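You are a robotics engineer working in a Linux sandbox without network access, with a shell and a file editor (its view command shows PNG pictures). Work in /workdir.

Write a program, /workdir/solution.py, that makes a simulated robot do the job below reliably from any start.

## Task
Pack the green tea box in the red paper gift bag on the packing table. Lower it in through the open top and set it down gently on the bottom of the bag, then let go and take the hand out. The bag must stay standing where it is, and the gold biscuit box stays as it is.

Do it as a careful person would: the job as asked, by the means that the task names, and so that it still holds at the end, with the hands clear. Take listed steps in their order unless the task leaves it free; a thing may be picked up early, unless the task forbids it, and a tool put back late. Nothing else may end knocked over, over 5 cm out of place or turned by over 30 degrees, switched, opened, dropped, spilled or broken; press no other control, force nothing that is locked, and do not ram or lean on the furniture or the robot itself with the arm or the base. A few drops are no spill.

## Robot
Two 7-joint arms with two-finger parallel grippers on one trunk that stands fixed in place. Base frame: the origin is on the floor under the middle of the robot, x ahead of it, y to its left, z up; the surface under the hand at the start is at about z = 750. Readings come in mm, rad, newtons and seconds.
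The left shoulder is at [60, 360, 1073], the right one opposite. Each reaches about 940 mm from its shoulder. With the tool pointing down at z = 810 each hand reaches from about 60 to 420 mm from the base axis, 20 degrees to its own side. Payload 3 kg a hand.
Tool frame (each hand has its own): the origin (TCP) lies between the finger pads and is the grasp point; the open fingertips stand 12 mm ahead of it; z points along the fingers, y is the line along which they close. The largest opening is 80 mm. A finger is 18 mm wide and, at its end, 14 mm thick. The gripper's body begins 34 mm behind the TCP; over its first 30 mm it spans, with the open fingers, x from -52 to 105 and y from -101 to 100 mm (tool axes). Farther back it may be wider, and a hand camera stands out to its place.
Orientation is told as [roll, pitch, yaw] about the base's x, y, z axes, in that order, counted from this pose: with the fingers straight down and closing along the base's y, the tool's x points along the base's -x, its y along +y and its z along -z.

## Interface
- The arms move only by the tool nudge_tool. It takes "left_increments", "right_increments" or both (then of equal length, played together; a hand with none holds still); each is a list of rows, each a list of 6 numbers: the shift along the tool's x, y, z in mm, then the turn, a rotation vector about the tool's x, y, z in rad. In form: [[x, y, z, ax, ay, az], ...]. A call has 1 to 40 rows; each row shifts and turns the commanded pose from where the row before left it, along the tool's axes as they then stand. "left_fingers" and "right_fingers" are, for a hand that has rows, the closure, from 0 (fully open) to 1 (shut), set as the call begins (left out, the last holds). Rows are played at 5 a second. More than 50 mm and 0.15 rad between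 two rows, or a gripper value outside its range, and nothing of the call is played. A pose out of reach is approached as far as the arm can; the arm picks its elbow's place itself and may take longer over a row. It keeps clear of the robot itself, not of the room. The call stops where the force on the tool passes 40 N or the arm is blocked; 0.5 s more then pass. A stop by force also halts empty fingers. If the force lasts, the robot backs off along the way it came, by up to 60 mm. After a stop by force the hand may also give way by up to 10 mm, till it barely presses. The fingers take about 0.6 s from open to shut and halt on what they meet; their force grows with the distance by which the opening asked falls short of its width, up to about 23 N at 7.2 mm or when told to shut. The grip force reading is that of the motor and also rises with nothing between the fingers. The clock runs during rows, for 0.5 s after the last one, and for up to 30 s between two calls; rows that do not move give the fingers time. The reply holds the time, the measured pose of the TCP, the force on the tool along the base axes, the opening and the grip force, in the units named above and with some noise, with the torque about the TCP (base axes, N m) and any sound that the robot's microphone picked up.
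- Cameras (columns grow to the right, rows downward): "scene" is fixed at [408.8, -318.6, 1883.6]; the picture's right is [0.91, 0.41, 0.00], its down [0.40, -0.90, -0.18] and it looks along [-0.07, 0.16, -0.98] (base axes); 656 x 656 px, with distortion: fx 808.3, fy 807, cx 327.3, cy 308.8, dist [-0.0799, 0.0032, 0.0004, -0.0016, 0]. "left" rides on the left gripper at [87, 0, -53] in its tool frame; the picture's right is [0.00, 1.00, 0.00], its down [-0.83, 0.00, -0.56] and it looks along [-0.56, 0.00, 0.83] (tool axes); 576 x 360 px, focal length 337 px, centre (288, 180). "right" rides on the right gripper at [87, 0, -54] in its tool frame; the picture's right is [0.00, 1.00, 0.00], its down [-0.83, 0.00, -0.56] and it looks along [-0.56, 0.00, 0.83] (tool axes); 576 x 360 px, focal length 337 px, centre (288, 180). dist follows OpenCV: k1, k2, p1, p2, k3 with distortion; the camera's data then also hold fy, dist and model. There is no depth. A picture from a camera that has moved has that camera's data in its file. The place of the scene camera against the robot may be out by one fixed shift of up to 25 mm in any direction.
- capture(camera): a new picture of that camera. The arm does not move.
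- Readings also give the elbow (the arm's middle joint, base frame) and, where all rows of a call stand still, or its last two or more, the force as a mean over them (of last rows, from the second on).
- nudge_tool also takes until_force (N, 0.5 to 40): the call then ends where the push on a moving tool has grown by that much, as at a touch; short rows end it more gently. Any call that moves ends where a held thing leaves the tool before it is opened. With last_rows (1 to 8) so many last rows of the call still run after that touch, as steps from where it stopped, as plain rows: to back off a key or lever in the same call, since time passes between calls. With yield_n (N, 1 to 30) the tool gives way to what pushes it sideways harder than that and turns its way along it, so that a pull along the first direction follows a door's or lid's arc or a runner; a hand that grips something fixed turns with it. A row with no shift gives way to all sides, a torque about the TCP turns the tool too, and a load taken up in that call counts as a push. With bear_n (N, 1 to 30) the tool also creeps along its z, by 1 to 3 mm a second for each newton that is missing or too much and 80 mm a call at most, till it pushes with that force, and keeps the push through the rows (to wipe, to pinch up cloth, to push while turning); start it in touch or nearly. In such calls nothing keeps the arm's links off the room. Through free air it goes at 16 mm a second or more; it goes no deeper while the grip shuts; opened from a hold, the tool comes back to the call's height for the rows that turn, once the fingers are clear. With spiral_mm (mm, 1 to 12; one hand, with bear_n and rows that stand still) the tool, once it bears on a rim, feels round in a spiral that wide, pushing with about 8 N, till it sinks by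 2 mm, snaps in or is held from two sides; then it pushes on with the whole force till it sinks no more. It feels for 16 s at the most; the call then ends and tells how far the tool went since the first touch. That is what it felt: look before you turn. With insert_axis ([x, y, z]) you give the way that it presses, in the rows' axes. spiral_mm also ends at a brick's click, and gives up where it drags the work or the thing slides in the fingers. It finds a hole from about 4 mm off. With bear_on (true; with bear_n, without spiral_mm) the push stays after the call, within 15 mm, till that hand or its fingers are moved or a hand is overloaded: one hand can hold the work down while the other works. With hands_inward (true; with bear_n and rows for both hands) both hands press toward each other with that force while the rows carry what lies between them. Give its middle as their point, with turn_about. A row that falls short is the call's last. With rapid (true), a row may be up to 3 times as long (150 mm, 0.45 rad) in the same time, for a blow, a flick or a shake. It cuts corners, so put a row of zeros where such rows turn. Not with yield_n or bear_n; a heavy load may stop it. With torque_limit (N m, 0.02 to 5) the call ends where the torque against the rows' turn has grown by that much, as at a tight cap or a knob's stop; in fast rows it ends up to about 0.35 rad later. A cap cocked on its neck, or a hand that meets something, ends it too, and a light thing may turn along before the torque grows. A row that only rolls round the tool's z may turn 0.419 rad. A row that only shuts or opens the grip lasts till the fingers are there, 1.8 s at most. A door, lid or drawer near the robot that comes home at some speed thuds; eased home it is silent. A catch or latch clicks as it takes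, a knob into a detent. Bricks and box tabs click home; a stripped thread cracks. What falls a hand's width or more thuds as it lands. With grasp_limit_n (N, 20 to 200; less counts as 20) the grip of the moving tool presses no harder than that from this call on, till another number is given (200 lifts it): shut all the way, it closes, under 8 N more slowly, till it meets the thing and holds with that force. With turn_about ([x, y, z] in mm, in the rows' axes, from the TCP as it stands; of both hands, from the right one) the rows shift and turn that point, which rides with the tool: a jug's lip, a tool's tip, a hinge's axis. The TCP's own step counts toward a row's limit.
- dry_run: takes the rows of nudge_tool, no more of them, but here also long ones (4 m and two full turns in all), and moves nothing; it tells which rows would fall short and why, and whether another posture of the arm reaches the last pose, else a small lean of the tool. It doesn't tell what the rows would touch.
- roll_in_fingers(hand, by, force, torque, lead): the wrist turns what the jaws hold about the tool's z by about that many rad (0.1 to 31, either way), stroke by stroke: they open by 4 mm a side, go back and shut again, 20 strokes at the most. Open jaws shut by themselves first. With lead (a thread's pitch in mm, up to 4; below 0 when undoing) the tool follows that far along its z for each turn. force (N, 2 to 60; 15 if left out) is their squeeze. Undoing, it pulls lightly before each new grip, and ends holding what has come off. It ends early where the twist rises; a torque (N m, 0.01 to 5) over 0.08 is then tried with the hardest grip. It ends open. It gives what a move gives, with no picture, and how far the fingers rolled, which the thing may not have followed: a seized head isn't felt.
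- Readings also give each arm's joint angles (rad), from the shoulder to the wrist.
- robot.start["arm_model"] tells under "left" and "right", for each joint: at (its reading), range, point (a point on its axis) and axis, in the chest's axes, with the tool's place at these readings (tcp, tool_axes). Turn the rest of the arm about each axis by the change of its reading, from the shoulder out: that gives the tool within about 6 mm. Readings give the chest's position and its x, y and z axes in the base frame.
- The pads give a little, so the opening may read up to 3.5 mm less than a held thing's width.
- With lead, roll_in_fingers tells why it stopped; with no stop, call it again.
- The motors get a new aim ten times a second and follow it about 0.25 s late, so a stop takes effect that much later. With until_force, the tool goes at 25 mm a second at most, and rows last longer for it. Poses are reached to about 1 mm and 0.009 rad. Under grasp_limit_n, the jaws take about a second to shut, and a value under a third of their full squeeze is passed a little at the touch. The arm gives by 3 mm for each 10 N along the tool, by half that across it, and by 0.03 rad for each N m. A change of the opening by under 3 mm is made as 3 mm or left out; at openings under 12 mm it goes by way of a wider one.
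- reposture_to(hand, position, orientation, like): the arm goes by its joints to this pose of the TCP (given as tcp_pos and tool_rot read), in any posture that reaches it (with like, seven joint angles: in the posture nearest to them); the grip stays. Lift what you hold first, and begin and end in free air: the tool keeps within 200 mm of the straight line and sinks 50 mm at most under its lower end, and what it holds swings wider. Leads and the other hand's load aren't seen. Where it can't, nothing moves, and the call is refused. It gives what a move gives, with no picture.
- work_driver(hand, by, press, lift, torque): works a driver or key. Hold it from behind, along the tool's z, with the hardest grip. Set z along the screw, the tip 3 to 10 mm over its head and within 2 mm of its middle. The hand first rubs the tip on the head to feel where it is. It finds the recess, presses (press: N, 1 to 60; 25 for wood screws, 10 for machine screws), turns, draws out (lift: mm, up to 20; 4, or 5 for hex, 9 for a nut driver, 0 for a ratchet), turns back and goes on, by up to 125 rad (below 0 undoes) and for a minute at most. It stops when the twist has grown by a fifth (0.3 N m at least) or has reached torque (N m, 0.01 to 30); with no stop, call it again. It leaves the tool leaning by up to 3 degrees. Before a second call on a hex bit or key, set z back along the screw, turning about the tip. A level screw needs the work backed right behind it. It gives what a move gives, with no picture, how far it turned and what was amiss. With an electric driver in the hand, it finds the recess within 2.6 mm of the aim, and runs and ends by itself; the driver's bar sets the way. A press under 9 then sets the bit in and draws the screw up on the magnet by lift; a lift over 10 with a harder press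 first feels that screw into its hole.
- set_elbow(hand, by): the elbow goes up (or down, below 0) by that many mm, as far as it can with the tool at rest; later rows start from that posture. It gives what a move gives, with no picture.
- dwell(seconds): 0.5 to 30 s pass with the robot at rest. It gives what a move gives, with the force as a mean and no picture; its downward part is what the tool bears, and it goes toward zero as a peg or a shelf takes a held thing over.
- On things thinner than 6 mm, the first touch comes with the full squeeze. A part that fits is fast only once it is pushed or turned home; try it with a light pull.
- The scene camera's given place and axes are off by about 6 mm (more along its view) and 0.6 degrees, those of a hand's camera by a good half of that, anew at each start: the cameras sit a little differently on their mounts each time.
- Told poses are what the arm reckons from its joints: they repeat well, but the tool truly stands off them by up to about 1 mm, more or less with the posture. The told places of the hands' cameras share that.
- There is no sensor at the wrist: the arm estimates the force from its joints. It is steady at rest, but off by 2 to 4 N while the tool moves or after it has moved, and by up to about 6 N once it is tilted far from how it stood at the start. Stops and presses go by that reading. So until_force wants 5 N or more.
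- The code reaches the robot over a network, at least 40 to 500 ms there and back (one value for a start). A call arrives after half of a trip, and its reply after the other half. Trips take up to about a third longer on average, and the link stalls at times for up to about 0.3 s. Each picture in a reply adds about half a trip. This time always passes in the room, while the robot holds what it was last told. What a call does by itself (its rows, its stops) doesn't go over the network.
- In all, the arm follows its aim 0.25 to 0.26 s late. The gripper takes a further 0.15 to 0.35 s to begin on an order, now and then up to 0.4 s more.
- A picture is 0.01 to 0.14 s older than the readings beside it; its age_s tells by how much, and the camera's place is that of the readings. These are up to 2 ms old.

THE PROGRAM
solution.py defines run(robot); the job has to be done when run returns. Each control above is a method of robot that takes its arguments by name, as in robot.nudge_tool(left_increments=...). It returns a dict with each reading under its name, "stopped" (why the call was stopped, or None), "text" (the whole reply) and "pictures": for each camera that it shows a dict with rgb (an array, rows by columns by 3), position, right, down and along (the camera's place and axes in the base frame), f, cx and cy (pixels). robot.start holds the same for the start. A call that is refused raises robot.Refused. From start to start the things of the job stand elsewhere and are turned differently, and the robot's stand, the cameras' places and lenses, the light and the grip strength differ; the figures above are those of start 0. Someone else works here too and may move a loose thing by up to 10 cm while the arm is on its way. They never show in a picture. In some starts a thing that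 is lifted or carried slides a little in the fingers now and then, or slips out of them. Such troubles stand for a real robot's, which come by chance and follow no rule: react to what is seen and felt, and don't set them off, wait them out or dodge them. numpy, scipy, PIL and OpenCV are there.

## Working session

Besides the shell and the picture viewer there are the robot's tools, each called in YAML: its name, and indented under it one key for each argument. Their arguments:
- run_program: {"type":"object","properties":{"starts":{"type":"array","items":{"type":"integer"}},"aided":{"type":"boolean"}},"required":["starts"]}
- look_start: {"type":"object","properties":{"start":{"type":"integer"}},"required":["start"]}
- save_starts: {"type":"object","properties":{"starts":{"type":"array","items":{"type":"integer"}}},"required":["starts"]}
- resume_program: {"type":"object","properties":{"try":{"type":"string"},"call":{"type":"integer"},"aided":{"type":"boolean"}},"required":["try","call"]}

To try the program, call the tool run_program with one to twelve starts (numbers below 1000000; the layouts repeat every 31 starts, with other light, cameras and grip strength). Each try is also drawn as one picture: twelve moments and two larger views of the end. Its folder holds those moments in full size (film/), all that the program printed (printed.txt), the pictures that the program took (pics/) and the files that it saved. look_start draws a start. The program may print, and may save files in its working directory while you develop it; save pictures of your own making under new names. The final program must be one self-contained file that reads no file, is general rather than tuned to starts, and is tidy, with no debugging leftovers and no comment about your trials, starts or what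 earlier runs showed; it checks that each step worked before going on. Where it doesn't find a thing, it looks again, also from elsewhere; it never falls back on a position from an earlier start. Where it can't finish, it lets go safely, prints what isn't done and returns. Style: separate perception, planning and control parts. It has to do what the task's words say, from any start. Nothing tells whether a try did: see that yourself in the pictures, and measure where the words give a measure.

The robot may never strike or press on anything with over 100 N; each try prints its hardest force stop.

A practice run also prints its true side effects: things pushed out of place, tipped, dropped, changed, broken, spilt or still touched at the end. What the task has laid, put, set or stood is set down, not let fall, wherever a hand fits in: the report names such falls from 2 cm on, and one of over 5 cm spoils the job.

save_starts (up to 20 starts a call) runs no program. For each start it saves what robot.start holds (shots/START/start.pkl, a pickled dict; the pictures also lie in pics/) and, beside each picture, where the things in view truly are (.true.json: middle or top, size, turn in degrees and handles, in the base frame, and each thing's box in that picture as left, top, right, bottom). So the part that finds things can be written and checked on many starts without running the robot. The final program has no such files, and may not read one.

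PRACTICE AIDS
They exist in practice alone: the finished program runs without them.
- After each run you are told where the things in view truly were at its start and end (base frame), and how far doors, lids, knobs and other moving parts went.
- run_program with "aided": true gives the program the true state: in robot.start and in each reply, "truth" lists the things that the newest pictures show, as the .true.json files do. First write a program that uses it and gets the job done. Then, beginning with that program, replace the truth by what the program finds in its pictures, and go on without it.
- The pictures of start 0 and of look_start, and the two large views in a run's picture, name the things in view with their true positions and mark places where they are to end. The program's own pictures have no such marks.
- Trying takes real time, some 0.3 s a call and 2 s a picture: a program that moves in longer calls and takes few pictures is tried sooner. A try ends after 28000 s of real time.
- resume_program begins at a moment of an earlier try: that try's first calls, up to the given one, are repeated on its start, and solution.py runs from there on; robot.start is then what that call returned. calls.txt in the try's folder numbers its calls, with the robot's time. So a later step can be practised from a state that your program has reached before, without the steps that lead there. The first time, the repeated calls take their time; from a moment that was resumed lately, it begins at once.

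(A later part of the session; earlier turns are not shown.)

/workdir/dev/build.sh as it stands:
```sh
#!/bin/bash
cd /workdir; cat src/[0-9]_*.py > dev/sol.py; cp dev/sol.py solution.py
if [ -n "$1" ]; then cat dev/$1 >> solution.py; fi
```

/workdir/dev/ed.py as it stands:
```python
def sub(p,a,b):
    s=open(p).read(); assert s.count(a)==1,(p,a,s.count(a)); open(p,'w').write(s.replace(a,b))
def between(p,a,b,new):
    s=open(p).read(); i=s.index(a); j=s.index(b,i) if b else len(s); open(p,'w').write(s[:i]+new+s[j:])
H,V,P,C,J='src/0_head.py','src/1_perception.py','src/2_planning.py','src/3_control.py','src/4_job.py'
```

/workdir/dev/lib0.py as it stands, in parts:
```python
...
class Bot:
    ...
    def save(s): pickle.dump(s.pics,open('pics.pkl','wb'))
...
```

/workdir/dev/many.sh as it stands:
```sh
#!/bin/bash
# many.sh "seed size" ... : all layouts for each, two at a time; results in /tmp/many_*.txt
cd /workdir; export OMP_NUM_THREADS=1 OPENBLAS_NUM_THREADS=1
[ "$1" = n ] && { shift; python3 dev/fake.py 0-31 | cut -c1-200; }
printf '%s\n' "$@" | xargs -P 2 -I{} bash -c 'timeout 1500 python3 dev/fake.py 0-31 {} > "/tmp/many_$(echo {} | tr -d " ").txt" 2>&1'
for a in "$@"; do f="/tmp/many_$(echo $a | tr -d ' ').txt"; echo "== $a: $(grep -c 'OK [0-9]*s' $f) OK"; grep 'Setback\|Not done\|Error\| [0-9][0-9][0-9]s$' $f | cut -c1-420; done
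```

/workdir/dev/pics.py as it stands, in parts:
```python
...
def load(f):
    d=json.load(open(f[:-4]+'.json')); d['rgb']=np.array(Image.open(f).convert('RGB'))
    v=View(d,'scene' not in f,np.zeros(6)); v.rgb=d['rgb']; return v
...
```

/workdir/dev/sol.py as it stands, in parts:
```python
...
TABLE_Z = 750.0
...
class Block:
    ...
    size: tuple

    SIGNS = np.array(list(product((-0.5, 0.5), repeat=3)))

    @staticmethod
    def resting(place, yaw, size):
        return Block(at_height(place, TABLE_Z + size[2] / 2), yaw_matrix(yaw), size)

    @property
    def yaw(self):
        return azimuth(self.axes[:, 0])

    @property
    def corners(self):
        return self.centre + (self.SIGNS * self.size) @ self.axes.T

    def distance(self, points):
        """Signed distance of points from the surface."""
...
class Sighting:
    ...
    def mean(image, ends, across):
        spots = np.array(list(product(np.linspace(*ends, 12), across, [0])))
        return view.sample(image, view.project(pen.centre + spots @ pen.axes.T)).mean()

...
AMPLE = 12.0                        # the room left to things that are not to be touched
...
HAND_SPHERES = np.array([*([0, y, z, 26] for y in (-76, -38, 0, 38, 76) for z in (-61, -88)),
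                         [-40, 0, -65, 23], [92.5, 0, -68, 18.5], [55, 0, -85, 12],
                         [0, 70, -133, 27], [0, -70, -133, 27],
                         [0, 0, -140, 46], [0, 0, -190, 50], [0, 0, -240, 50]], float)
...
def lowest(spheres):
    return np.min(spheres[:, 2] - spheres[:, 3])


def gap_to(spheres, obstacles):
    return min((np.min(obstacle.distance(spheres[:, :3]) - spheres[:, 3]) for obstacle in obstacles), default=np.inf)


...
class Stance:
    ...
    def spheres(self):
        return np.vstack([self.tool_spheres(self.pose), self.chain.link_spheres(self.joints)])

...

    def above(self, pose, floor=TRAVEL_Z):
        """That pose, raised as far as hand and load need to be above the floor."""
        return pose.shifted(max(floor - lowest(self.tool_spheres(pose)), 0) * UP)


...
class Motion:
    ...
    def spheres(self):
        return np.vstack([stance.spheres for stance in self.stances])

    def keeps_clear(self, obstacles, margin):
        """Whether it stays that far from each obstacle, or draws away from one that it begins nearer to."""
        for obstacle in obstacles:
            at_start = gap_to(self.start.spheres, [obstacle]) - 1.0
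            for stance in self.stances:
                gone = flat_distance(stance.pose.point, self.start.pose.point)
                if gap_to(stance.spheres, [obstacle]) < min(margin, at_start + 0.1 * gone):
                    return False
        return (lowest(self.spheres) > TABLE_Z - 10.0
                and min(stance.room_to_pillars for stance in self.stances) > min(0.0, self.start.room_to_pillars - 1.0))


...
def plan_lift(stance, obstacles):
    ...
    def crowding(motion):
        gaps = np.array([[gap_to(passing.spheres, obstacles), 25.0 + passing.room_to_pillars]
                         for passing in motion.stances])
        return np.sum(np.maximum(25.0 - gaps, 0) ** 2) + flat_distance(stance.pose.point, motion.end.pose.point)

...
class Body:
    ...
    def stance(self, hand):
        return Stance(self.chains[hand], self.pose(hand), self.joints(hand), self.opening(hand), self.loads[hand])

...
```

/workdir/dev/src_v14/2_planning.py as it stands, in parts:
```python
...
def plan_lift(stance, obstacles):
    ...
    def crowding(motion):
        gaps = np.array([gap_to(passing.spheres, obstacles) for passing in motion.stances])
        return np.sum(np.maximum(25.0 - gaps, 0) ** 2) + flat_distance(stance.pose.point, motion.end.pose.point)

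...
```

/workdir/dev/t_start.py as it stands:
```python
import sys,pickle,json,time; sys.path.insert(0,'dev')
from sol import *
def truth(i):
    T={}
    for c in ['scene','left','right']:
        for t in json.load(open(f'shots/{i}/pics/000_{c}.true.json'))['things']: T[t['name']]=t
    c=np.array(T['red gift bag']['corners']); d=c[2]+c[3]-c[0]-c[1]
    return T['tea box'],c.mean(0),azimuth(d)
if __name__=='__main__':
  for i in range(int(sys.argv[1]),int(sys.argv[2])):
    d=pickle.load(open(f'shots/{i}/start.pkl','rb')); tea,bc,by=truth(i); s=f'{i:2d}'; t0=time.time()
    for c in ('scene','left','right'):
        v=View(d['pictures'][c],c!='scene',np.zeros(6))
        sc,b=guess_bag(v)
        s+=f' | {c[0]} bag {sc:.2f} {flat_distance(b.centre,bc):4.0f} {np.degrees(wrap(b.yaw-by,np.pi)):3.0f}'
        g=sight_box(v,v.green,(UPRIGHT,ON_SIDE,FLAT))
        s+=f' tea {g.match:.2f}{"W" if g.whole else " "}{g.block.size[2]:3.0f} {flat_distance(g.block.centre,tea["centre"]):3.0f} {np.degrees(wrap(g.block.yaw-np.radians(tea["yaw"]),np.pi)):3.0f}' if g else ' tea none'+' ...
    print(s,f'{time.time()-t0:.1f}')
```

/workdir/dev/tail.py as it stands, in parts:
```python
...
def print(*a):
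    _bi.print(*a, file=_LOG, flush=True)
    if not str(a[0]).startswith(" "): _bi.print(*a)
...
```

```bash
cd /workdir; python3 - <<'E'
import sys; sys.path.insert(0,'dev')
from ed import *
sub(P,'''        gaps = np.array([[gap_to(passing.spheres, obstacles), 25.0 + passing.room_to_pillars]
                         for passing in motion.stances])
''','''        gaps = np.array([gap_to(passing.spheres, obstacles) for passing in motion.stances])
''')
E
bash dev/build.sh; time bash dev/many.sh n "1 f" "2 f" | cut -c1-260
```

```text
 0 [333. -70.] y-90 h130: Pack r ln22 o28 w70 g32 0s | OK 1s
 1 [813. 361.] y45 h130: rep0.6 | Pack l ln22 o28 w70 g39 0s | OK 1s
 2 [ 479. -167.] y-75 h130: Move r ln-50 o18 w70 g39 1s | (up20 d110) | Pack r ln22 o28 w70 g61 0s | OK 2s
 3 [629. 339.] y38 h130: Pack l ln22 o28 w70 g34 0s | OK 1s
 4 [454. -18.] y-41 h130: Pack r ln22 o28 w70 g37 0s | OK 1s
 5 [559. 332.] y30 h130: Pack l ln22 o28 w70 g23 0s | OK 1s
 6 [746.  35.] y-29 h130: Move r ln-20 o0 w70 g32 0s | (up20 d136) | Pack r ln22 o28 w70 g75 0s | OK 1s
 7 [378. 330.] y-90 h130: Pack r ln22 o28 w70 g17 0s | OK 1s
 8 [397. -20.] y-90 h130: Pack r ln22 o28 w70 g28 0s | OK 1s
 9 [638. 140.] y-45 h130: Move r ln0 o0 w70 g87 1s | (up20 d77) | Pack r ln22 o28 w70 g27 0s | OK 1s
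10 [731. 359.] y-70 h130: Pack l ln22 o28 w70 g17 0s | OK 1s
11 [ 453. -154.] y70 h130: Move r ln-35 o18 w70 g15 1s | (up20 d105) | Pack r ln22 o28 w70 g65 0s | OK 1s
12 [470. -90.] y86 h130: Move r ln-20 o18 w54 g1 1s | (up20 d117) | Pack r ln22 o28 w70 g50 0s | OK 2s
13 [634.  85.] y37 h130: Pack r ln22 o28 w70 g36 0s | OK 1s
14 [480.  -5.] y32 h130: Pack r ln22 o28 w70 g68 0s | OK 1s
15 [582.  55.] y-56 h130: Pack r ln22 o28 w70 g83 0s | OK 1s
16 [584. 335.] y15 h130: Pack l ln22 o28 w54 g12 0s | OK 1s
17 [589. -96.] y69 h130: Move r ln-20 o18 w70 g13 1s | (up20 d77) | Pack r ln22 o28 w70 g54 0s | rep0.1 | OK 2s
18 [567.  50.] y-25 h130: Pack r ln22 o28 w70 g52 0s | OK 1s
19 [493. 326.] y-70 h130: Move l ln-35 o0 w70 g39 1s | (up20 d34) | Pack l ln22 o28 w70 g24 0s | OK 1s
20 [ 319. -120.] y-90 h130: Pack r ln22 o28 w70 g40 0s | rep0.3 | OK 1s
21 [566. 319.] y16 h130: Pack l ln22 o28 w70 g60 0s | OK 1s
22 [632.   4.] y43 h130: Pack r ln22 o28 w70 g28 0s | OK 1s
23 [591. 124.] y88 h130: Pack r ln22 o28 w70 g51 0s | OK 1s
24 [515. 140.] y67 h130: Move l ln20 o0 w54 g9 1s | (up20 d150) | Pack r ln22 o28 w70 g43 0s | OK 1s
25 [356. 330.] y-90 h130: Pack r ln22 o28 w70 g27 0s | OK 1s
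26 [331. -70.] y-90 h130: Pack r ln22 o28 w70 g32 0s | OK 1s
27 [ 314. -120.] y-90 h130: Pack r ln22 o28 w70 g46 0s | rep0.2 | OK 1s
28 [538. 642.] y-83 h130: Pack l ln22 o28 w70 g21 0s | OK 1s
29 [593. -32.] y65 h130: Pack r ln22 o28 w70 g21 0s | rep0.3 | OK 1s
30 [524. -60.] y-26 h130: Move r ln0 o-35 w70 g13 0s | (up20 d45) | Pack r ln22 o28 w70 g15 0s | OK 1s
== 1 f: 28 OK
 1 [959. 332.] y-34 h45: rep0.6 | Setback: no arm finds a way to take the box into the bag. | Setback: no arm finds a way to take the box into the bag. | Not done: the tea box is not packed in the bag. 4s
 7 [318. 205.] y-65 h45: Drag r g15 2s ln-15 [310. 120.] y85 h45 | Setback: no arm finds a way to take the box into the bag. | Setback: no arm finds a way to take the box into the bag. | Not done: the tea box is not packed in the bag. 11s
25 [330. 182.] y72 h45: Drag r g15 2s ln15 [310. 270.] y-78 h45 | Setback: no arm finds a way to take the box into the bag. | Setback: no arm finds a way to take the box into the bag. | Not done: the tea box is not packed in the bag. 15s
== 2 f: 30 OK
10 [654. 255.] y37 h45: Drag l g3 15s ln-30 [730. 210.] y7 h45 | Setback: no arm finds a way to take the box into the bag. | Setback: no arm finds a way to take the box into the bag. | Not done: the tea box is not packed in the bag. 26s
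real	3m33.348s
user	5m47.876s
sys	0m12.702s
```

```bash
cd /workdir; python3 - <<'E'
import sys; sys.path.insert(0,'dev')
from ed import *
between(P,'''    @property
    def room_to_pillars(self):''','''    def above(self, pose''','''    def room_to_pillars(self, margin):
        """What is left over the room that hand and wrist need from them, and the forearm from the other arm's."""
        hand, forearm, wrist = self.spheres[:len(HAND_SPHERES)], self.spheres[-7:-3], self.spheres[-3:]
        own, other = self.chain.pillars
        return min(gap_to(hand, [own, other]) - 50.0, gap_to(wrist, [own, other]) - 10.0,
                   gap_to(forearm, [other]) - (55.0 if margin >= AMPLE / 2 else 15.0))

''')
sub(P,'''        return (lowest(self.spheres) > TABLE_Z - 10.0
                and min(stance.room_to_pillars for stance in self.stances) > min(0.0, self.start.room_to_pillars - 1.0))
''','''        least = min(0.0, self.start.room_to_pillars(margin) - 1.0)
        return (lowest(self.spheres) > TABLE_Z - 10.0
                and all(stance.room_to_pillars(margin) > least for stance in self.stances))
''')
E
bash dev/build.sh; time bash dev/many.sh "1 f" "2 f" "1 s" "1 u" | cut -c1-260
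```

```text
Still running in the background as job /tmp/bash_jobs.1000/e319b425441d (pid 17889).
```

```bash
cat /tmp/bash_jobs.1000/e319b425441d/stdout /tmp/bash_jobs.1000/e319b425441d/stderr
```

```text
== 1 f: 28 OK
 1 [959. 332.] y-34 h45: rep0.6 | Setback: no arm finds a way to take the box into the bag. | Setback: no arm finds a way to take the box into the bag. | Not done: the tea box is not packed in the bag. 5s
 7 [318. 205.] y-65 h45: Drag r g15 2s ln-15 [310. 120.] y85 h45 | Setback: no arm finds a way to take the box into the bag. | Setback: no arm finds a way to take the box into the bag. | Not done: the tea box is not packed in the bag. 11s
25 [330. 182.] y72 h45: Drag r g15 2s ln15 [310. 270.] y-78 h45 | Setback: no arm finds a way to take the box into the bag. | Setback: no arm finds a way to take the box into the bag. | Not done: the tea box is not packed in the bag. 16s
== 2 f: 30 OK
10 [654. 255.] y37 h45: Drag l g3 15s ln-30 [730. 210.] y7 h45 | Setback: no arm finds a way to take the box into the bag. | Setback: no arm finds a way to take the box into the bag. | Not done: the tea box is not packed in the bag. 26s
== 1 s: 30 OK
20 [ 394. -277.] y82 h90: Setback: no arm finds a way to take the box into the bag. | Setback: no arm finds a way to take the box into the bag. | Not done: the tea box is not packed in the bag. 501s
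== 1 u: 31 OK

real	13m57.385s
user	17m17.160s
sys	0m16.482s
```

```bash
cd /workdir; mkdir -p /tmp/old/dev; cp dev/fake.py dev/t_start.py dev/lay_*.pkl /tmp/old/dev/; cat dev/src_v14/[0-9]_*.py > /tmp/old/dev/sol.py; ln -sfn /workdir/shots /tmp/old/shots; cd /tmp/old; export OMP_NUM_THREADS=1; (timeout 400 python3 dev/fake.py 20, 1 s 2>&1 || true) | tail -3 | cut -c1-400; timeout 400 python3 dev/fake.py 20-21 1 s | cut -c1-400;  timeout 100 python3 dev/fake.py 7-8 1 f | cut -c1-400
```

```text
    a=sys.argv[1:]; ids=[int(x) for x in a[0].split(',')] if ',' in a[0] else range(*map(int,a[0].split('-')))
                         ~~~^^^
ValueError: invalid literal for int() with base 10: ''
20 [ 394. -277.] y82 h90: Setback: no arm finds a way to take the box into the bag. | Setback: no arm finds a way to take the box into the bag. | Not done: the tea box is not packed in the bag. 155s
 7 [318. 205.] y-65 h45: Drag r g15 2s ln-15 [310. 120.] y85 h45 | Drag r g16 3s ln-30 [310. -30.] y-37 h45 | Drag l g19 1s ln-15 [ 340. -270.] y20 h45 | Tip l g37 0s | Move r ln0 o-18 w70 g24 2s | (up20 d46) | Move r ln-45 o45 w70 g37 1s | (up20 d66) | Pack l ln22 o28 w70 g30 1s | OK 12s
```

```bash
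cd /workdir; cp -r src dev/src_v15; bash dev/build.sh tail.py
```

```text
(no output)
```

run_program:
  starts: [126,105,123,135,136,141,151,154,158,162,177,180]

```text
start 126: the program ran to its end; ended at 307 s after 130 calls; force stops 0; side effects: gift was dropped, not set down; tea box was let fall 29 cm into its place; picture: runs/064_start126/film.png
truly, at the start (base frame, mm): tea box middle [479.0, -167.0, 815.0], turned -75.0 degrees; red gift bag middle [501.0, -400.0, 883.0]; red cord middle [437.0, -396.0, 1009.0]; red cord middle [582.0, -405.0, 928.0]
truly, at the end (base frame, mm): tea box middle [495.0, -304.0, 828.0], turned 16.0 degrees; red gift bag middle [495.0, -398.0, 882.0]; red cord middle [411.0, -398.0, 1010.0]; red cord middle [585.0, -398.0, 928.0]
Move h130 r ln-50 o18 w70 gap38 to [425.5 -72.6]
Pack h130 r ln22 o28 w70 gap62
Setback: the load slipped out of the fingers.
Move h130 r ln0 o18 w70 gap26 to [354.7 -80.5]
Pack h130 r ln22 o28 w70 gap88
Setback: the load slipped out of the fingers.
Pack h130 r ln22 o28 w70 gap54
Setback: the load slipped out of the fingers.
Setback: the bag's rim could not be made out.
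Setback: the bag's rim could not be made out.
Setback: the bag's rim could not be made out.
Setback: the bag's rim could not be made out.
Setback: the bag's rim could not be made out.
Setback: the bag's rim could not be made out.
Not done: the tea box is not packed in the bag.

start 105: the program ran to its end; ended at 158 s after 49 calls; force stops 0; side effects: none; picture: runs/064_start105/film.png
truly, at the start (base frame, mm): tea box middle [470.0, -90.0, 815.0], turned -94.0 degrees; red gift bag middle [501.0, -350.0, 883.0]; red cord middle [437.0, -346.0, 1009.0]
truly, at the end (base frame, mm): tea box middle [490.0, -294.0, 816.0], turned -8.0 degrees; red gift bag middle [501.0, -350.0, 883.0]; red cord middle [437.0, -346.0, 1009.0]; red cord middle [582.0, -355.0, 928.0]
Move h130 l ln0 o0 w54 gap2 to [400. -30.]
Pack h130 r ln22 o28 w70 gap28
The tea box is packed in the bag.

start 123: the program ran to its end; ended at 122 s after 43 calls; force stops 0; side effects: none; picture: runs/064_start123/film.png
truly, at the start (base frame, mm): tea box middle [524.0, -60.0, 815.0], turned -26.0 degrees; red gift bag middle [501.0, -350.0, 883.0]; red cord middle [437.0, -346.0, 1009.0]; red cord middle [582.0, -355.0, 928.0]
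truly, at the end (base frame, mm): tea box middle [488.0, -401.0, 816.0], turned -178.0 degrees; red gift bag middle [503.0, -351.0, 883.0]; red cord middle [438.0, -347.0, 1010.0]; red cord middle [584.0, -354.0, 928.0]
Move h130 r ln-35 o0 w70 gap18 to [490. -30.]
Pack h130 r ln22 o28 w70 gap16
The tea box is packed in the bag.

start 135: the program ran to its end; ended at 784 s after 276 calls; force stops 0; side effects: gift was pushed out of place; picture: runs/064_start135/film.png
truly, at the start (base frame, mm): tea box middle [453.0, -154.0, 815.0], turned -110.0 degrees; red gift bag middle [501.0, -400.0, 883.0]; red cord middle [437.0, -396.0, 1009.0]
truly, at the end (base frame, mm): tea box middle [494.0, -345.0, 816.0], turned -8.0 degrees; red gift bag middle [504.0, -400.0, 883.0]; red cord middle [440.0, -397.0, 1010.0]; biscuit box middle [624.0, -118.0, 815.0], turned -136.0 degrees; red cord middle [585.0, -407.0, 928.0]; marker pen middle [465.0, 80.0, 759.0], turned -86.0 degrees
Move h130 r ln-35 o18 w70 gap15 to [406.1 -73.1]
Pack h130 r ln22 o28 w70 gap38
Setback: the load slipped out of the fingers.
Drag l gap28 ln15 [533.2 -55.4 772.5] y-6.4 to [370.  -60.  772.5] y23.6
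Tip r gap32 ln0 [376.5 -57.3 772.5] y14.6 to [356.3  20.1 795. ] y14.6
Move h90 r ln-45 o45 w70 gap14 to [359.7 -11.9]
Setback: the load slipped out of the fingers.
Move h90 r ln-35 o45 w70 gap25 to [362.9  -1.8]
Setback: the load slipped out of the fingers.
Move h90 l ln-45 o45 w70 gap35 to [358.1 -45.8]
Setback: the load slipped out of the fingers.
Move h90 r ln-35 o45 w70 gap21 to [362.7 -63.8]
Pack h130 r ln22 o28 w70 gap74
Setback: the load slipped out of the fingers.
Pack h130 r ln22 o28 w70 gap80
Setback: the load slipped out of the fingers.
Move h90 r ln35 o-45 w70 gap20 to [287.3  33.6]
Pack h130 r ln22 o28 w70 gap65
Setback: the load slipped out of the fingers.
Drag l gap12 ln-15 [362.  -83.3 772.5] y-85.8 to [ 310.  -240.   772.5] y-25.8
Drag l gap13 ln-15 [ 313.2 -232.1  772.5] y-37.3 to [340.  -90.  772.5] y-7.3
Tip l gap28 ln0 [ 337.9 -103.2  772.5] y-22.1 to [368. -29. 795.] y-22.1
Move h90 r ln-45 o45 w70 gap29 to [359.5 -12.2]
Pack h130 r ln22 o28 w70 gap98
The tea box is packed in the bag.
Not done: the gold box does not stand as it stood.

start 136: the program ran to its end; ended at 1372 s after 564 calls; force stops 1, the hardest at 40 N; side effects: marker black was pushed out of place; marker black is still touched; picture: runs/064_start136/film.png
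truly, at the start (base frame, mm): tea box middle [470.0, -90.0, 815.0], turned -94.0 degrees; red gift bag middle [501.0, -350.0, 883.0]; red cord middle [437.0, -346.0, 1009.0]; red cord middle [582.0, -355.0, 928.0]
truly, at the end (base frame, mm): tea box middle [491.0, -296.0, 816.0], turned -8.0 degrees; red gift bag middle [501.0, -350.0, 883.0]; red cord middle [437.0, -346.0, 1009.0]; biscuit box middle [539.0, -70.0, 815.0], turned -90.0 degrees; red cord middle [582.0, -355.0, 928.0]
 slipped out of the fingers.
Pack h130 r ln22 o28 w70 gap39
Setback: the load slipped out of the fingers.
Pack h130 r ln22 o28 w70 gap47
Setback: the load slipped out of the fingers.
Pack h130 r ln22 o28 w70 gap56
Setback: the load slipped out of the fingers.
Drag r gap27 ln15 [560.2 139.1 772.5] y24.9 to [400.   60.  772.5] y24.9
Drag r gap46 ln15 [480.4  94.9 772.5] y22.9 to [400.   90.  772.5] y22.9
Tip r gap45 ln0 [406.3  87.2 772.5] y22.6 to [375.5 161.1 795. ] y22.6
Setback: a move of the right hand ended early (stopped in row 17 (right hand): the force on the tool changed by as much as was asked; the commanded pose now lies on the row's line, as far along as the tool got).
Drag r gap31 ln15 [407.6  88.3 772.5] y23.2 to [400.    0.  772.5] y53.2
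Drag r gap40 ln15 [395.6  11.8 772.5] y49.8 to [370.  150.  772.5] y79.8
Tip r gap21 ln0 [374.5 143.6 772.5] y70.3 to [449.8 116.7 795. ] y70.3
Move h90 l ln35 o-45 w70 gap18 to [422.4  98.3]
Setback: a move of the left hand ended early (stopped in row 15 (left hand): the force on the tool changed by as much as was asked; the commanded pose now lies on the row's line, as far along as the tool got).
Move h90 l ln-35 o45 w70 gap13 to [450.6 100.2]
Pack h130 r ln22 o28 w70 gap59
Setback: the load slipped out of the fingers.
Pack h130 r ln22 o28 w70 gap78
Setback: the load slipped out of the fingers.
Drag r gap20 ln-45 [ 371.4 -197.8  772.5] y-74.7 to [370.  150.  772.5] y75.3
Drag l gap23 ln15 [ 374.9 -112.4  772.5] y-80.8 to [400.   60.  772.5] y-80.8
Tip l gap38 ln0 [401.6  56.2 772.5] y-79.4 to [480.2  71.  795. ] y-79.4
Move h90 r ln-35 o45 w70 gap40 to [478.8 106.7]
Pack h130 r ln22 o28 w70 gap80
Setback: the load slipped out of the fingers.
Drag r gap42 ln15 [310.9 -31.3 772.5] y29.6 to [370.    0.  772.5] y29.6
Tip r gap26 ln0 [344.  -13.8 772.5] y30.0 to [304.   55.5 795. ] y30.0
Move h90 r ln-45 o45 w70 gap73 to [392.2  83.9]
Pack h130 r ln22 o28 w70 gap95
Setback: the load slipped out of the fingers.
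Pack h130 r ln22 o28 w70 gap56
Setback: the load slipped out of the fingers.
Pack h130 r ln22 o28 w70 gap105
Setback: the box has shifted in the fingers.
Setback: the load slipped out of the fingers.
Move h90 r ln-35 o45 w70 gap13 to [332.2 -23.9]
Pack h130 r ln22 o28 w70 gap67
Setback: the load slipped out of the fingers.
Pack h130 r ln22 o28 w70 gap31
Setback: the load slipped out of the fingers.
Pack h130 r ln22 o28 w70 gap30
The tea box is packed in the bag.
Not done: the pen is not back in its place.

start 141: the program ran to its end; ended at 117 s after 43 calls; force stops 0; side effects: none; picture: runs/064_start141/film.png
truly, at the start (base frame, mm): tea box middle [589.0, -96.0, 815.0], turned -111.0 degrees; red gift bag middle [501.0, -350.0, 883.0]; red cord middle [437.0, -346.0, 1009.0]; red cord middle [582.0, -355.0, 928.0]
truly, at the end (base frame, mm): tea box middle [489.0, -293.0, 816.0], turned 172.0 degrees; red gift bag middle [501.0, -350.0, 883.0]; red cord middle [437.0, -346.0, 1009.0]; red cord middle [582.0, -355.0, 928.0]
Move h130 r ln-20 o18 w70 gap13 to [556.5 -13.2]
Pack h130 r ln22 o28 w70 gap54
The tea box is packed in the bag.

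start 151: the program ran to its end; ended at 90 s after 28 calls; force stops 0; side effects: none; picture: runs/064_start151/film.png
truly, at the start (base frame, mm): tea box middle [314.0, -120.0, 815.0], turned -90.0 degrees; red gift bag middle [501.0, -400.0, 883.0]; red cord middle [437.0, -396.0, 1009.0]
truly, at the end (base frame, mm): tea box middle [486.0, -451.0, 816.0], turned -178.0 degrees; red gift bag middle [502.0, -400.0, 883.0]; red cord middle [437.0, -396.0, 1010.0]
Pack h130 r ln22 o28 w70 gap44
The tea box is packed in the bag.

start 154: the program ran to its end; ended at 163 s after 62 calls; force stops 0; side effects: none; picture: runs/064_start154/film.png
truly, at the start (base frame, mm): tea box middle [524.0, -60.0, 815.0], turned -26.0 degrees; red gift bag middle [501.0, -350.0, 883.0]; red cord middle [437.0, -346.0, 1009.0]
truly, at the end (base frame, mm): tea box middle [487.0, -402.0, 816.0], turned -178.0 degrees; red gift bag middle [501.0, -350.0, 883.0]; red cord middle [437.0, -346.0, 1009.0]; biscuit box middle [619.0, -70.0, 815.0], turned -90.0 degrees; red cord middle [582.0, -355.0, 928.0]; marker pen middle [465.0, 130.0, 759.0], turned -86.0 degrees
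Move h130 r ln-35 o0 w70 gap19 to [490. -30.]
Pack h130 r ln22 o28 w70 gap16
Setback: the load slipped out of the fingers.
Pack h130 r ln22 o28 w70 gap20
The tea box is packed in the bag.

start 158: the program ran to its end; ended at 199 s after 80 calls; force stops 0; side effects: none; picture: runs/064_start158/film.png
truly, at the start (base frame, mm): tea box middle [629.0, 339.0, 815.0], turned -142.0 degrees; red gift bag middle [501.0, -50.0, 883.0]; red cord middle [437.0, -46.0, 1009.0]
truly, at the end (base frame, mm): tea box middle [492.0, 1.0, 816.0], turned 176.0 degrees; red gift bag middle [501.0, -50.0, 883.0]; red cord middle [582.0, -55.0, 928.0]; biscuit box middle [738.0, 230.0, 815.0], turned -90.0 degrees; red cord middle [437.0, -47.0, 1009.0]; marker pen middle [465.0, 430.0, 759.0], turned -86.0 degrees; rubber stamp middle [500.0, 565.0, 789.0], turned -85.0 degrees
Pack h130 l ln22 o28 w70 gap38
Setback: the load slipped out of the fingers.
Move h90 l ln-45 o45 w70 gap16 to [582.8 292.8]
Pack h130 l ln22 o28 w70 gap49
Setback: the load slipped out of the fingers.
Pack h130 l ln22 o28 w70 gap37
The tea box is packed in the bag.

start 162: the program ran to its end; ended at 231 s after 81 calls; force stops 0; side effects: none; picture: runs/064_start162/film.png
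truly, at the start (base frame, mm): tea box middle [378.0, 330.0, 815.0], turned -90.0 degrees; red gift bag middle [501.0, 50.0, 883.0]; red cord middle [437.0, 54.0, 1009.0]
truly, at the end (base frame, mm): tea box middle [485.0, -7.0, 816.0], turned 3.0 degrees; red gift bag middle [503.0, 48.0, 883.0]; red cord middle [439.0, 52.0, 1010.0]; biscuit box middle [528.0, 330.0, 815.0], turned -90.0 degrees; marker pen middle [465.0, 530.0, 759.0], turned -86.0 degrees
Pack h130 r ln22 o28 w70 gap17
Setback: the load slipped out of the fingers.
Move h90 l ln-45 o45 w70 gap27 to [293.7 616.2]
Pack h130 l ln22 o28 w70 gap82
Setback: the load slipped out of the fingers.
Pack h130 l ln22 o28 w70 gap80
The tea box is packed in the bag.

start 177: the program ran to its end; ended at 559 s after 193 calls; force stops 1, the hardest at 40 N; side effects: stamp tipped; stamp was pushed out of place; picture: runs/064_start177/film.png
truly, at the start (base frame, mm): tea box middle [632.0, 4.0, 815.0], turned 43.0 degrees; red gift bag middle [501.0, -350.0, 883.0]; red cord middle [437.0, -346.0, 1009.0]
truly, at the end (base frame, mm): tea box middle [490.0, -295.0, 816.0], turned 172.0 degrees; red gift bag middle [501.0, -350.0, 883.0]; red cord middle [436.0, -347.0, 1009.0]; biscuit box middle [650.0, -192.0, 815.0], turned -90.0 degrees
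Pack h130 r ln22 o28 w70 gap27
Setback: the load slipped out of the fingers.
Drag l gap73 ln15 [787.9 -24.  772.5] y5.3 to [670.   60.  772.5] y-24.7
Tip l gap50 ln0 [676.6  56.4 772.5] y-23.1 to [708.  129.9 795. ] y-23.1
Move h90 l ln35 o-45 w70 gap29 to [619.   51.2]
Pack h130 r ln22 o28 w70 gap27
Setback: the load slipped out of the fingers.
Pack h130 r ln22 o28 w70 gap53
Setback: the load slipped out of the fingers.
Drag r gap17 ln15 [527.6 235.1 772.5] y-70.0 to [640.  150.  772.5] y-40.0
Drag r gap19 ln15 [550.4 210.9 772.5] y-64.0 to [640.  150.  772.5] y-34.0
Tip l gap38 ln0 [632.9 151.5 772.5] y-45.2 to [576.1  95.1 795. ] y-45.2
Move h90 r ln-45 o45 w70 gap16 to [626.3  13.8]
Pack h130 r ln22 o28 w70 gap97
The tea box is packed in the bag.

start 180: the program ran to its end; ended at 331 s after 108 calls; force stops 7, the hardest at 47 N; side effects: gift tipped; gift was pushed out of place; marker black was pushed out of place; gift is still touched; picture: runs/064_start180/film.png
truly, at the start (base frame, mm): tea box middle [356.0, 330.0, 815.0], turned -90.0 degrees; red gift bag middle [501.0, 50.0, 883.0]; red cord middle [437.0, 54.0, 1009.0]
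truly, at the end (base frame, mm): tea box middle [389.0, 680.0, 815.0], turned -112.0 degrees; red gift bag middle [501.0, 50.0, 883.0]; rubber stamp middle [500.0, 665.0, 789.0], turned -85.0 degrees; marker pen middle [475.0, 659.0, 759.0], turned -87.0 degrees; ink pad middle [525.0, 782.0, 758.0], turned -90.0 degrees; order card middle [668.0, 765.0, 750.0], its own corners [[635.0, 831.0, 750.0], [626.0, 704.0, 750.0], [702.0, 699.0, 750.0], [711.0, 826.0, 750.0]], 100% lying open; red cord middle [437.0, 54.0, 1009.0]; biscuit box middle [598.0, 323.0, 772.0], turned -96.0 degrees
Pack h130 r ln22 o28 w70 gap28
Setback: the load slipped out of the fingers.
Drag l gap14 ln30 [424.3 366.6 772.5] y-6.3 to [340.  600.  772.5] y23.7
Drag l gap47 ln15 [347.4 595.2 772.5] y19.3 to [460.  600.  772.5] y49.3
Tip l gap37 ln0 [394.9 596.6 772.5] y28.4 to [356.9 667.  795. ] y28.4
Move h90 l ln0 o0 w70 gap76 to [340. 630.]
Move h90 l ln-45 o45 w70 gap18 to [350.8 609.7]
Setback: the load slipped out of the fingers.
Move h90 l ln-35 o45 w70 gap7 to [329.7 650.6]
Setback: a move of the left hand ended early (the arm fell short).
Setback: a move of the left hand ended early (stopped in row 37 (left hand): the force on the tool passed its limit at 43 N (the readings are from after the stop); the commanded pose is now the measured one).
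Setback: a move of the left hand ended early (stopped in row 9 (left hand): the force on the tool passed its limit at 42 N (the readings are from after the stop); the commanded pose is now the measured one).
Setback: a move of the left hand ended early (stopped in row 7 (left hand): the force on the tool passed its limit at 43 N (the readings are from after the stop); the commanded pose is now the measured one).
Setback: a move of the left hand ended early (stopped in row 8 (left hand): the force on the tool passed its limit at 41 N (the readings are from after the stop); the commanded pose is now the measured one).
Setback: a move of the left hand ended early (stopped in row 5 (left hand): the force on the tool passed its limit at 47 N (the readings are from after the stop); the commanded pose is now the measured one).
Not done: the tea box is not packed in the bag.
Not done: the last checks and the clearing of the hands were cut short, as a move of the left hand ended early (stopped in row 6 (left hand): the force on the tool passed its limit at 43 N (the readings are from after the stop); the commanded pose is now the measured one).
```

```bash
cd /workdir; n=$(grep -n "^Move h90 l ln-35 o45 w70 gap7" runs/064_start180/log.txt | cut -d: -f1); tail -n +$((n-8)) runs/064_start180/log.txt | cut -c1-400
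```

```text
    fit_rim: [ 501.1   50.1 1046. ] y86.9 m0.98 len985 ends275
    sight_box: None
  t286 l 40r [ 369.6  641.4 1202.1] hd-109 ln-25 w56.1 F[-0.1, 0.0, 1.8] q[-1.35, -0.2, 0.46, 1.89, 0.24, 1.85, 0.34]  
  t287 l 4r [ 363.   686.3 1196.7] hd-90 ln-26 w56.1 F[-0.6, 1.2, 0.3] q[-1.4, -0.15, 0.41, 1.87, 0.3, 1.78, 0.58]  
  pic26 left
    sight_box: tea [371.5 655.2 795. ] y71.5 m0.97 True
    sight_box: None
    sight_box: None
Move h90 l ln-35 o45 w70 gap7 to [329.7 650.6]
  t290 l 4r [ 363.1  686.1 1196.8] hd-90 ln-26 w70.0 F[-0.1, 0.6, 0.5] q[-1.4, -0.15, 0.41, 1.87, 0.3, 1.78, 0.58]  
  t293 l 13r [402.7 744.7 887.3] hd-108 ln-35 w70.0 F[-2.3, 2.9, 3.5] q[-1.33, 0.53, 0.46, 1.86, -0.0, 1.37, 0.39]  
  pic27 left
    refit: [372.2 653.7 795. ] y71.6 m1.00
  t298 l 18r [386. 697. 818.] hd-108 ln-35 w70.0 F[-0.9, 1.3, 1.2] q[-1.33, 0.55, 0.47, 2.06, -0.02, 1.15, 0.4]  
  pic28 left
    sight_held_box: d[-0.9 -0.1  1.2] swing-0.2
  t300 l 5r [386.2 697.1 818.4] hd-108 ln-35 w43.4 F[-1.1, 1.1, 1.5] q[-1.33, 0.55, 0.47, 2.06, -0.02, 1.15, 0.4]  
  t310 l 40r [341.  660.3 896.4] hd144 ln36 w42.8 F[-1.5, 2.4, 1.0] q[-1.31, -0.0, 0.31, 2.61, 0.94, 0.83, -2.38]  
  t313 l 11r [330.4 653.7 891.2] hd117 ln55 w43.0 F[1.0, 2.4, 38.9] q[-1.48, 0.26, 0.35, 2.36, 0.67, 1.29, -2.65]  
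Setback: a move of the left hand ended early (the arm fell short).
  t321 l 40r [375.7 681.1 882.7] hd-147 ln-10 w43.4 F[0.0, 3.0, 4.0] q[-1.3, 0.14, 0.51, 2.44, -0.15, 0.76, -0.09] stopped in row 37 (left hand): the force on the tool passed its limit at 43 N (the readings are from after the 
Setback: a move of the left hand ended early (stopped in row 37 (left hand): the force on the tool passed its limit at 43 N (the readings are from after the stop); the commanded pose is now the measured one).
  t323 l 20r [383.9 686.5 880.3] hd-135 ln-18 w43.2 F[0.0, 1.9, 2.8] q[-1.27, 0.23, 0.48, 2.3, -0.1, 0.94, 0.08] stopped in row 9 (left hand): the force on the tool passed its limit at 42 N (the readings are from after the  
Setback: a move of the left hand ended early (stopped in row 9 (left hand): the force on the tool passed its limit at 42 N (the readings are from after the stop); the commanded pose is now the measured one).
  t325 l 14r [389.6 690.9 879. ] hd-125 ln-23 w43.2 F[-1.4, 2.7, 1.1] q[-1.26, 0.3, 0.45, 2.2, -0.04, 1.06, 0.18] stopped in row 7 (left hand): the force on the tool passed its limit at 43 N (the readings are from after the  
Setback: a move of the left hand ended early (stopped in row 7 (left hand): the force on the tool passed its limit at 43 N (the readings are from after the stop); the commanded pose is now the measured one).
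  t327 l 14r [394.4 693.9 877.7] hd-119 ln-27 w43.4 F[-0.3, 0.3, 3.8] q[-1.25, 0.35, 0.43, 2.14, -0.0, 1.13, 0.26] stopped in row 8 (left hand): the force on the tool passed its limit at 41 N (the readings are from after the  
Setback: a move of the left hand ended early (stopped in row 8 (left hand): the force on the tool passed its limit at 41 N (the readings are from after the stop); the commanded pose is now the measured one).
  t329 l 8r [395.3 697.4 875. ] hd-115 ln-30 w43.4 F[-0.7, 1.8, -0.5] q[-1.24, 0.39, 0.41, 2.1, 0.03, 1.19, 0.3] stopped in row 5 (left hand): the force on the tool passed its limit at 47 N (the readings are from after the  
Setback: a move of the left hand ended early (stopped in row 5 (left hand): the force on the tool passed its limit at 47 N (the readings are from after the stop); the commanded pose is now the measured one).
Not done: the tea box is not packed in the bag.
  t331 l 8r [397.2 699.2 873.1] hd-113 ln-31 w43.2 F[-0.2, 1.8, 4.6] q[-1.24, 0.41, 0.4, 2.07, 0.04, 1.21, 0.33] stopped in row 6 (left hand): the force on the tool passed its limit at 43 N (the readings are from after the  
Not done: the last checks and the clearing of the hands were cut short, as a move of the left hand ended early (stopped in row 6 (left hand): the force on the tool passed its limit at 43 N (the readings are from after the stop); the commanded pose is now the measured one).
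```

View /workdir/runs/064_start180/film.png

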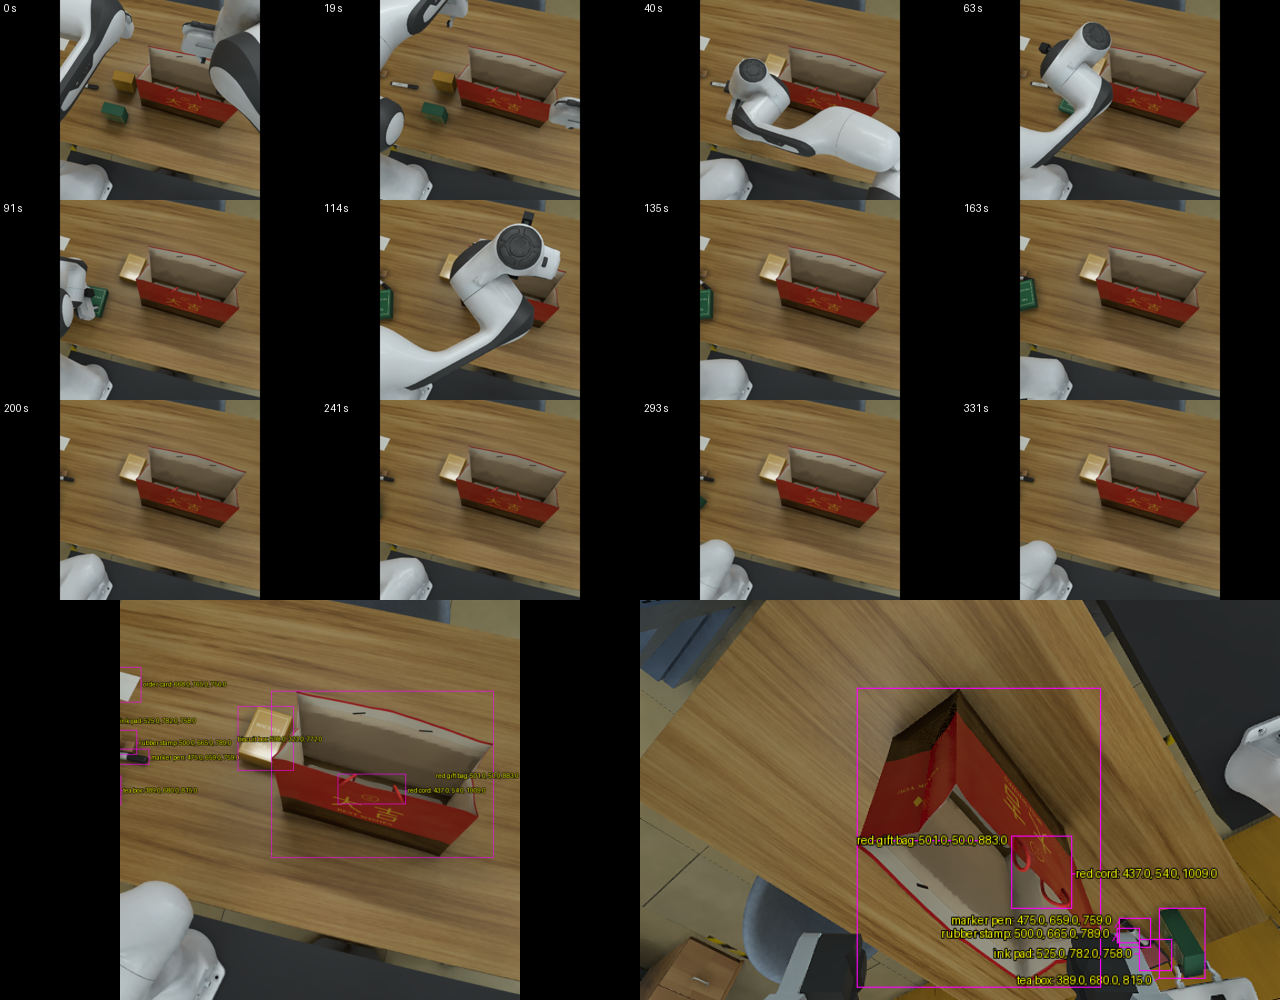

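```bash
cd /workdir; cat > dev/logsheet.py <<'E'
import sys,pickle,numpy as np,cv2
from PIL import Image
P=pickle.load(open(sys.argv[1]+'/pics.pkl','rb')); ids=[]
for a in sys.argv[2].split(','):
    ids+=list(range(int(a.split('-')[0]),int(a.split('-')[1])+1)) if '-' in a else [int(a)]
cols=int(sys.argv[3]) if len(sys.argv)>3 else 4; w=1600//cols; h=w*360//576; T=[]
for i in ids:
    if i>=len(P): break
    im=P[i]['rgb'].astype(float); im=np.clip(im*min(110/im.mean(),2),0,255).astype(np.uint8)
    im=cv2.resize(im,(w,h),interpolation=cv2.INTER_AREA); cv2.putText(im,f"{i} {P[i]['cam'][0]} t{P[i]['state']['time']:.0f}",(3,14),0,0.5,(255,255,0),1); T.append(im)
while len(T)%cols: T.append(np.zeros_like(T[0]))
Image.fromarray(np.vstack([np.hstack(T[i:i+cols]) for i in range(0,len(T),cols)])).save(sys.argv[4] if len(sys.argv)>4 else 'dev/m.png'); print(len(P))
E
grep -n "^[A-Z]\|pic\|40 N" runs/064_start177/log.txt | cut -c1-150 | sed -n 25,75p; python3 dev/logsheet.py runs/064_start177 22-45
```

```text
123:  pic19 left
126:  pic20 left
131:  pic21 left
138:  pic22 right
145:  pic23 right
150:  pic24 right
153:Pack h130 r ln22 o28 w70 gap27
156:  pic25 right
159:  pic26 right
163:Setback: the load slipped out of the fingers.
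167:  pic27 right
171:  pic28 right
175:Pack h130 r ln22 o28 w70 gap53
178:  pic29 right
181:  pic30 right
186:Setback: the load slipped out of the fingers.
189:  pic31 right
193:  pic32 right
199:  pic33 right
203:Drag r gap17 ln15 [527.6 235.1 772.5] y-70.0 to [640.  150.  772.5] y-40.0
208:  pic34 right
212:  t324 r 40r [571.  209.4 809. ] hd-154 ln15 w64.1 F[1.3, 1.5, 2.5] q[0.55, 0.97, 0.38, 1.41, -0.67, 0.65, 0.79] stopped in row 21 (right hand): t
216:  pic35 right
220:  pic36 right
224:Drag r gap19 ln15 [550.4 210.9 772.5] y-64.0 to [640.  150.  772.5] y-34.0
227:  pic37 right
236:  pic38 right
240:  pic39 right
244:Tip l gap38 ln0 [632.9 151.5 772.5] y-45.2 to [576.1  95.1 795. ] y-45.2
250:  pic40 left
257:  pic41 right
263:  pic42 right
267:Move h90 r ln-45 o45 w70 gap16 to [626.3  13.8]
272:  pic43 right
275:  pic44 right
279:  pic45 right
286:  pic46 right
290:  pic47 right
295:  pic48 right
298:Pack h130 r ln22 o28 w70 gap97
301:  pic49 right
304:  pic50 right
311:  pic51 right
321:  pic52 right
324:The tea box is packed in the bag.
325:  pic53 scene
328:  pic54 right
331:  pic55 right
56
```

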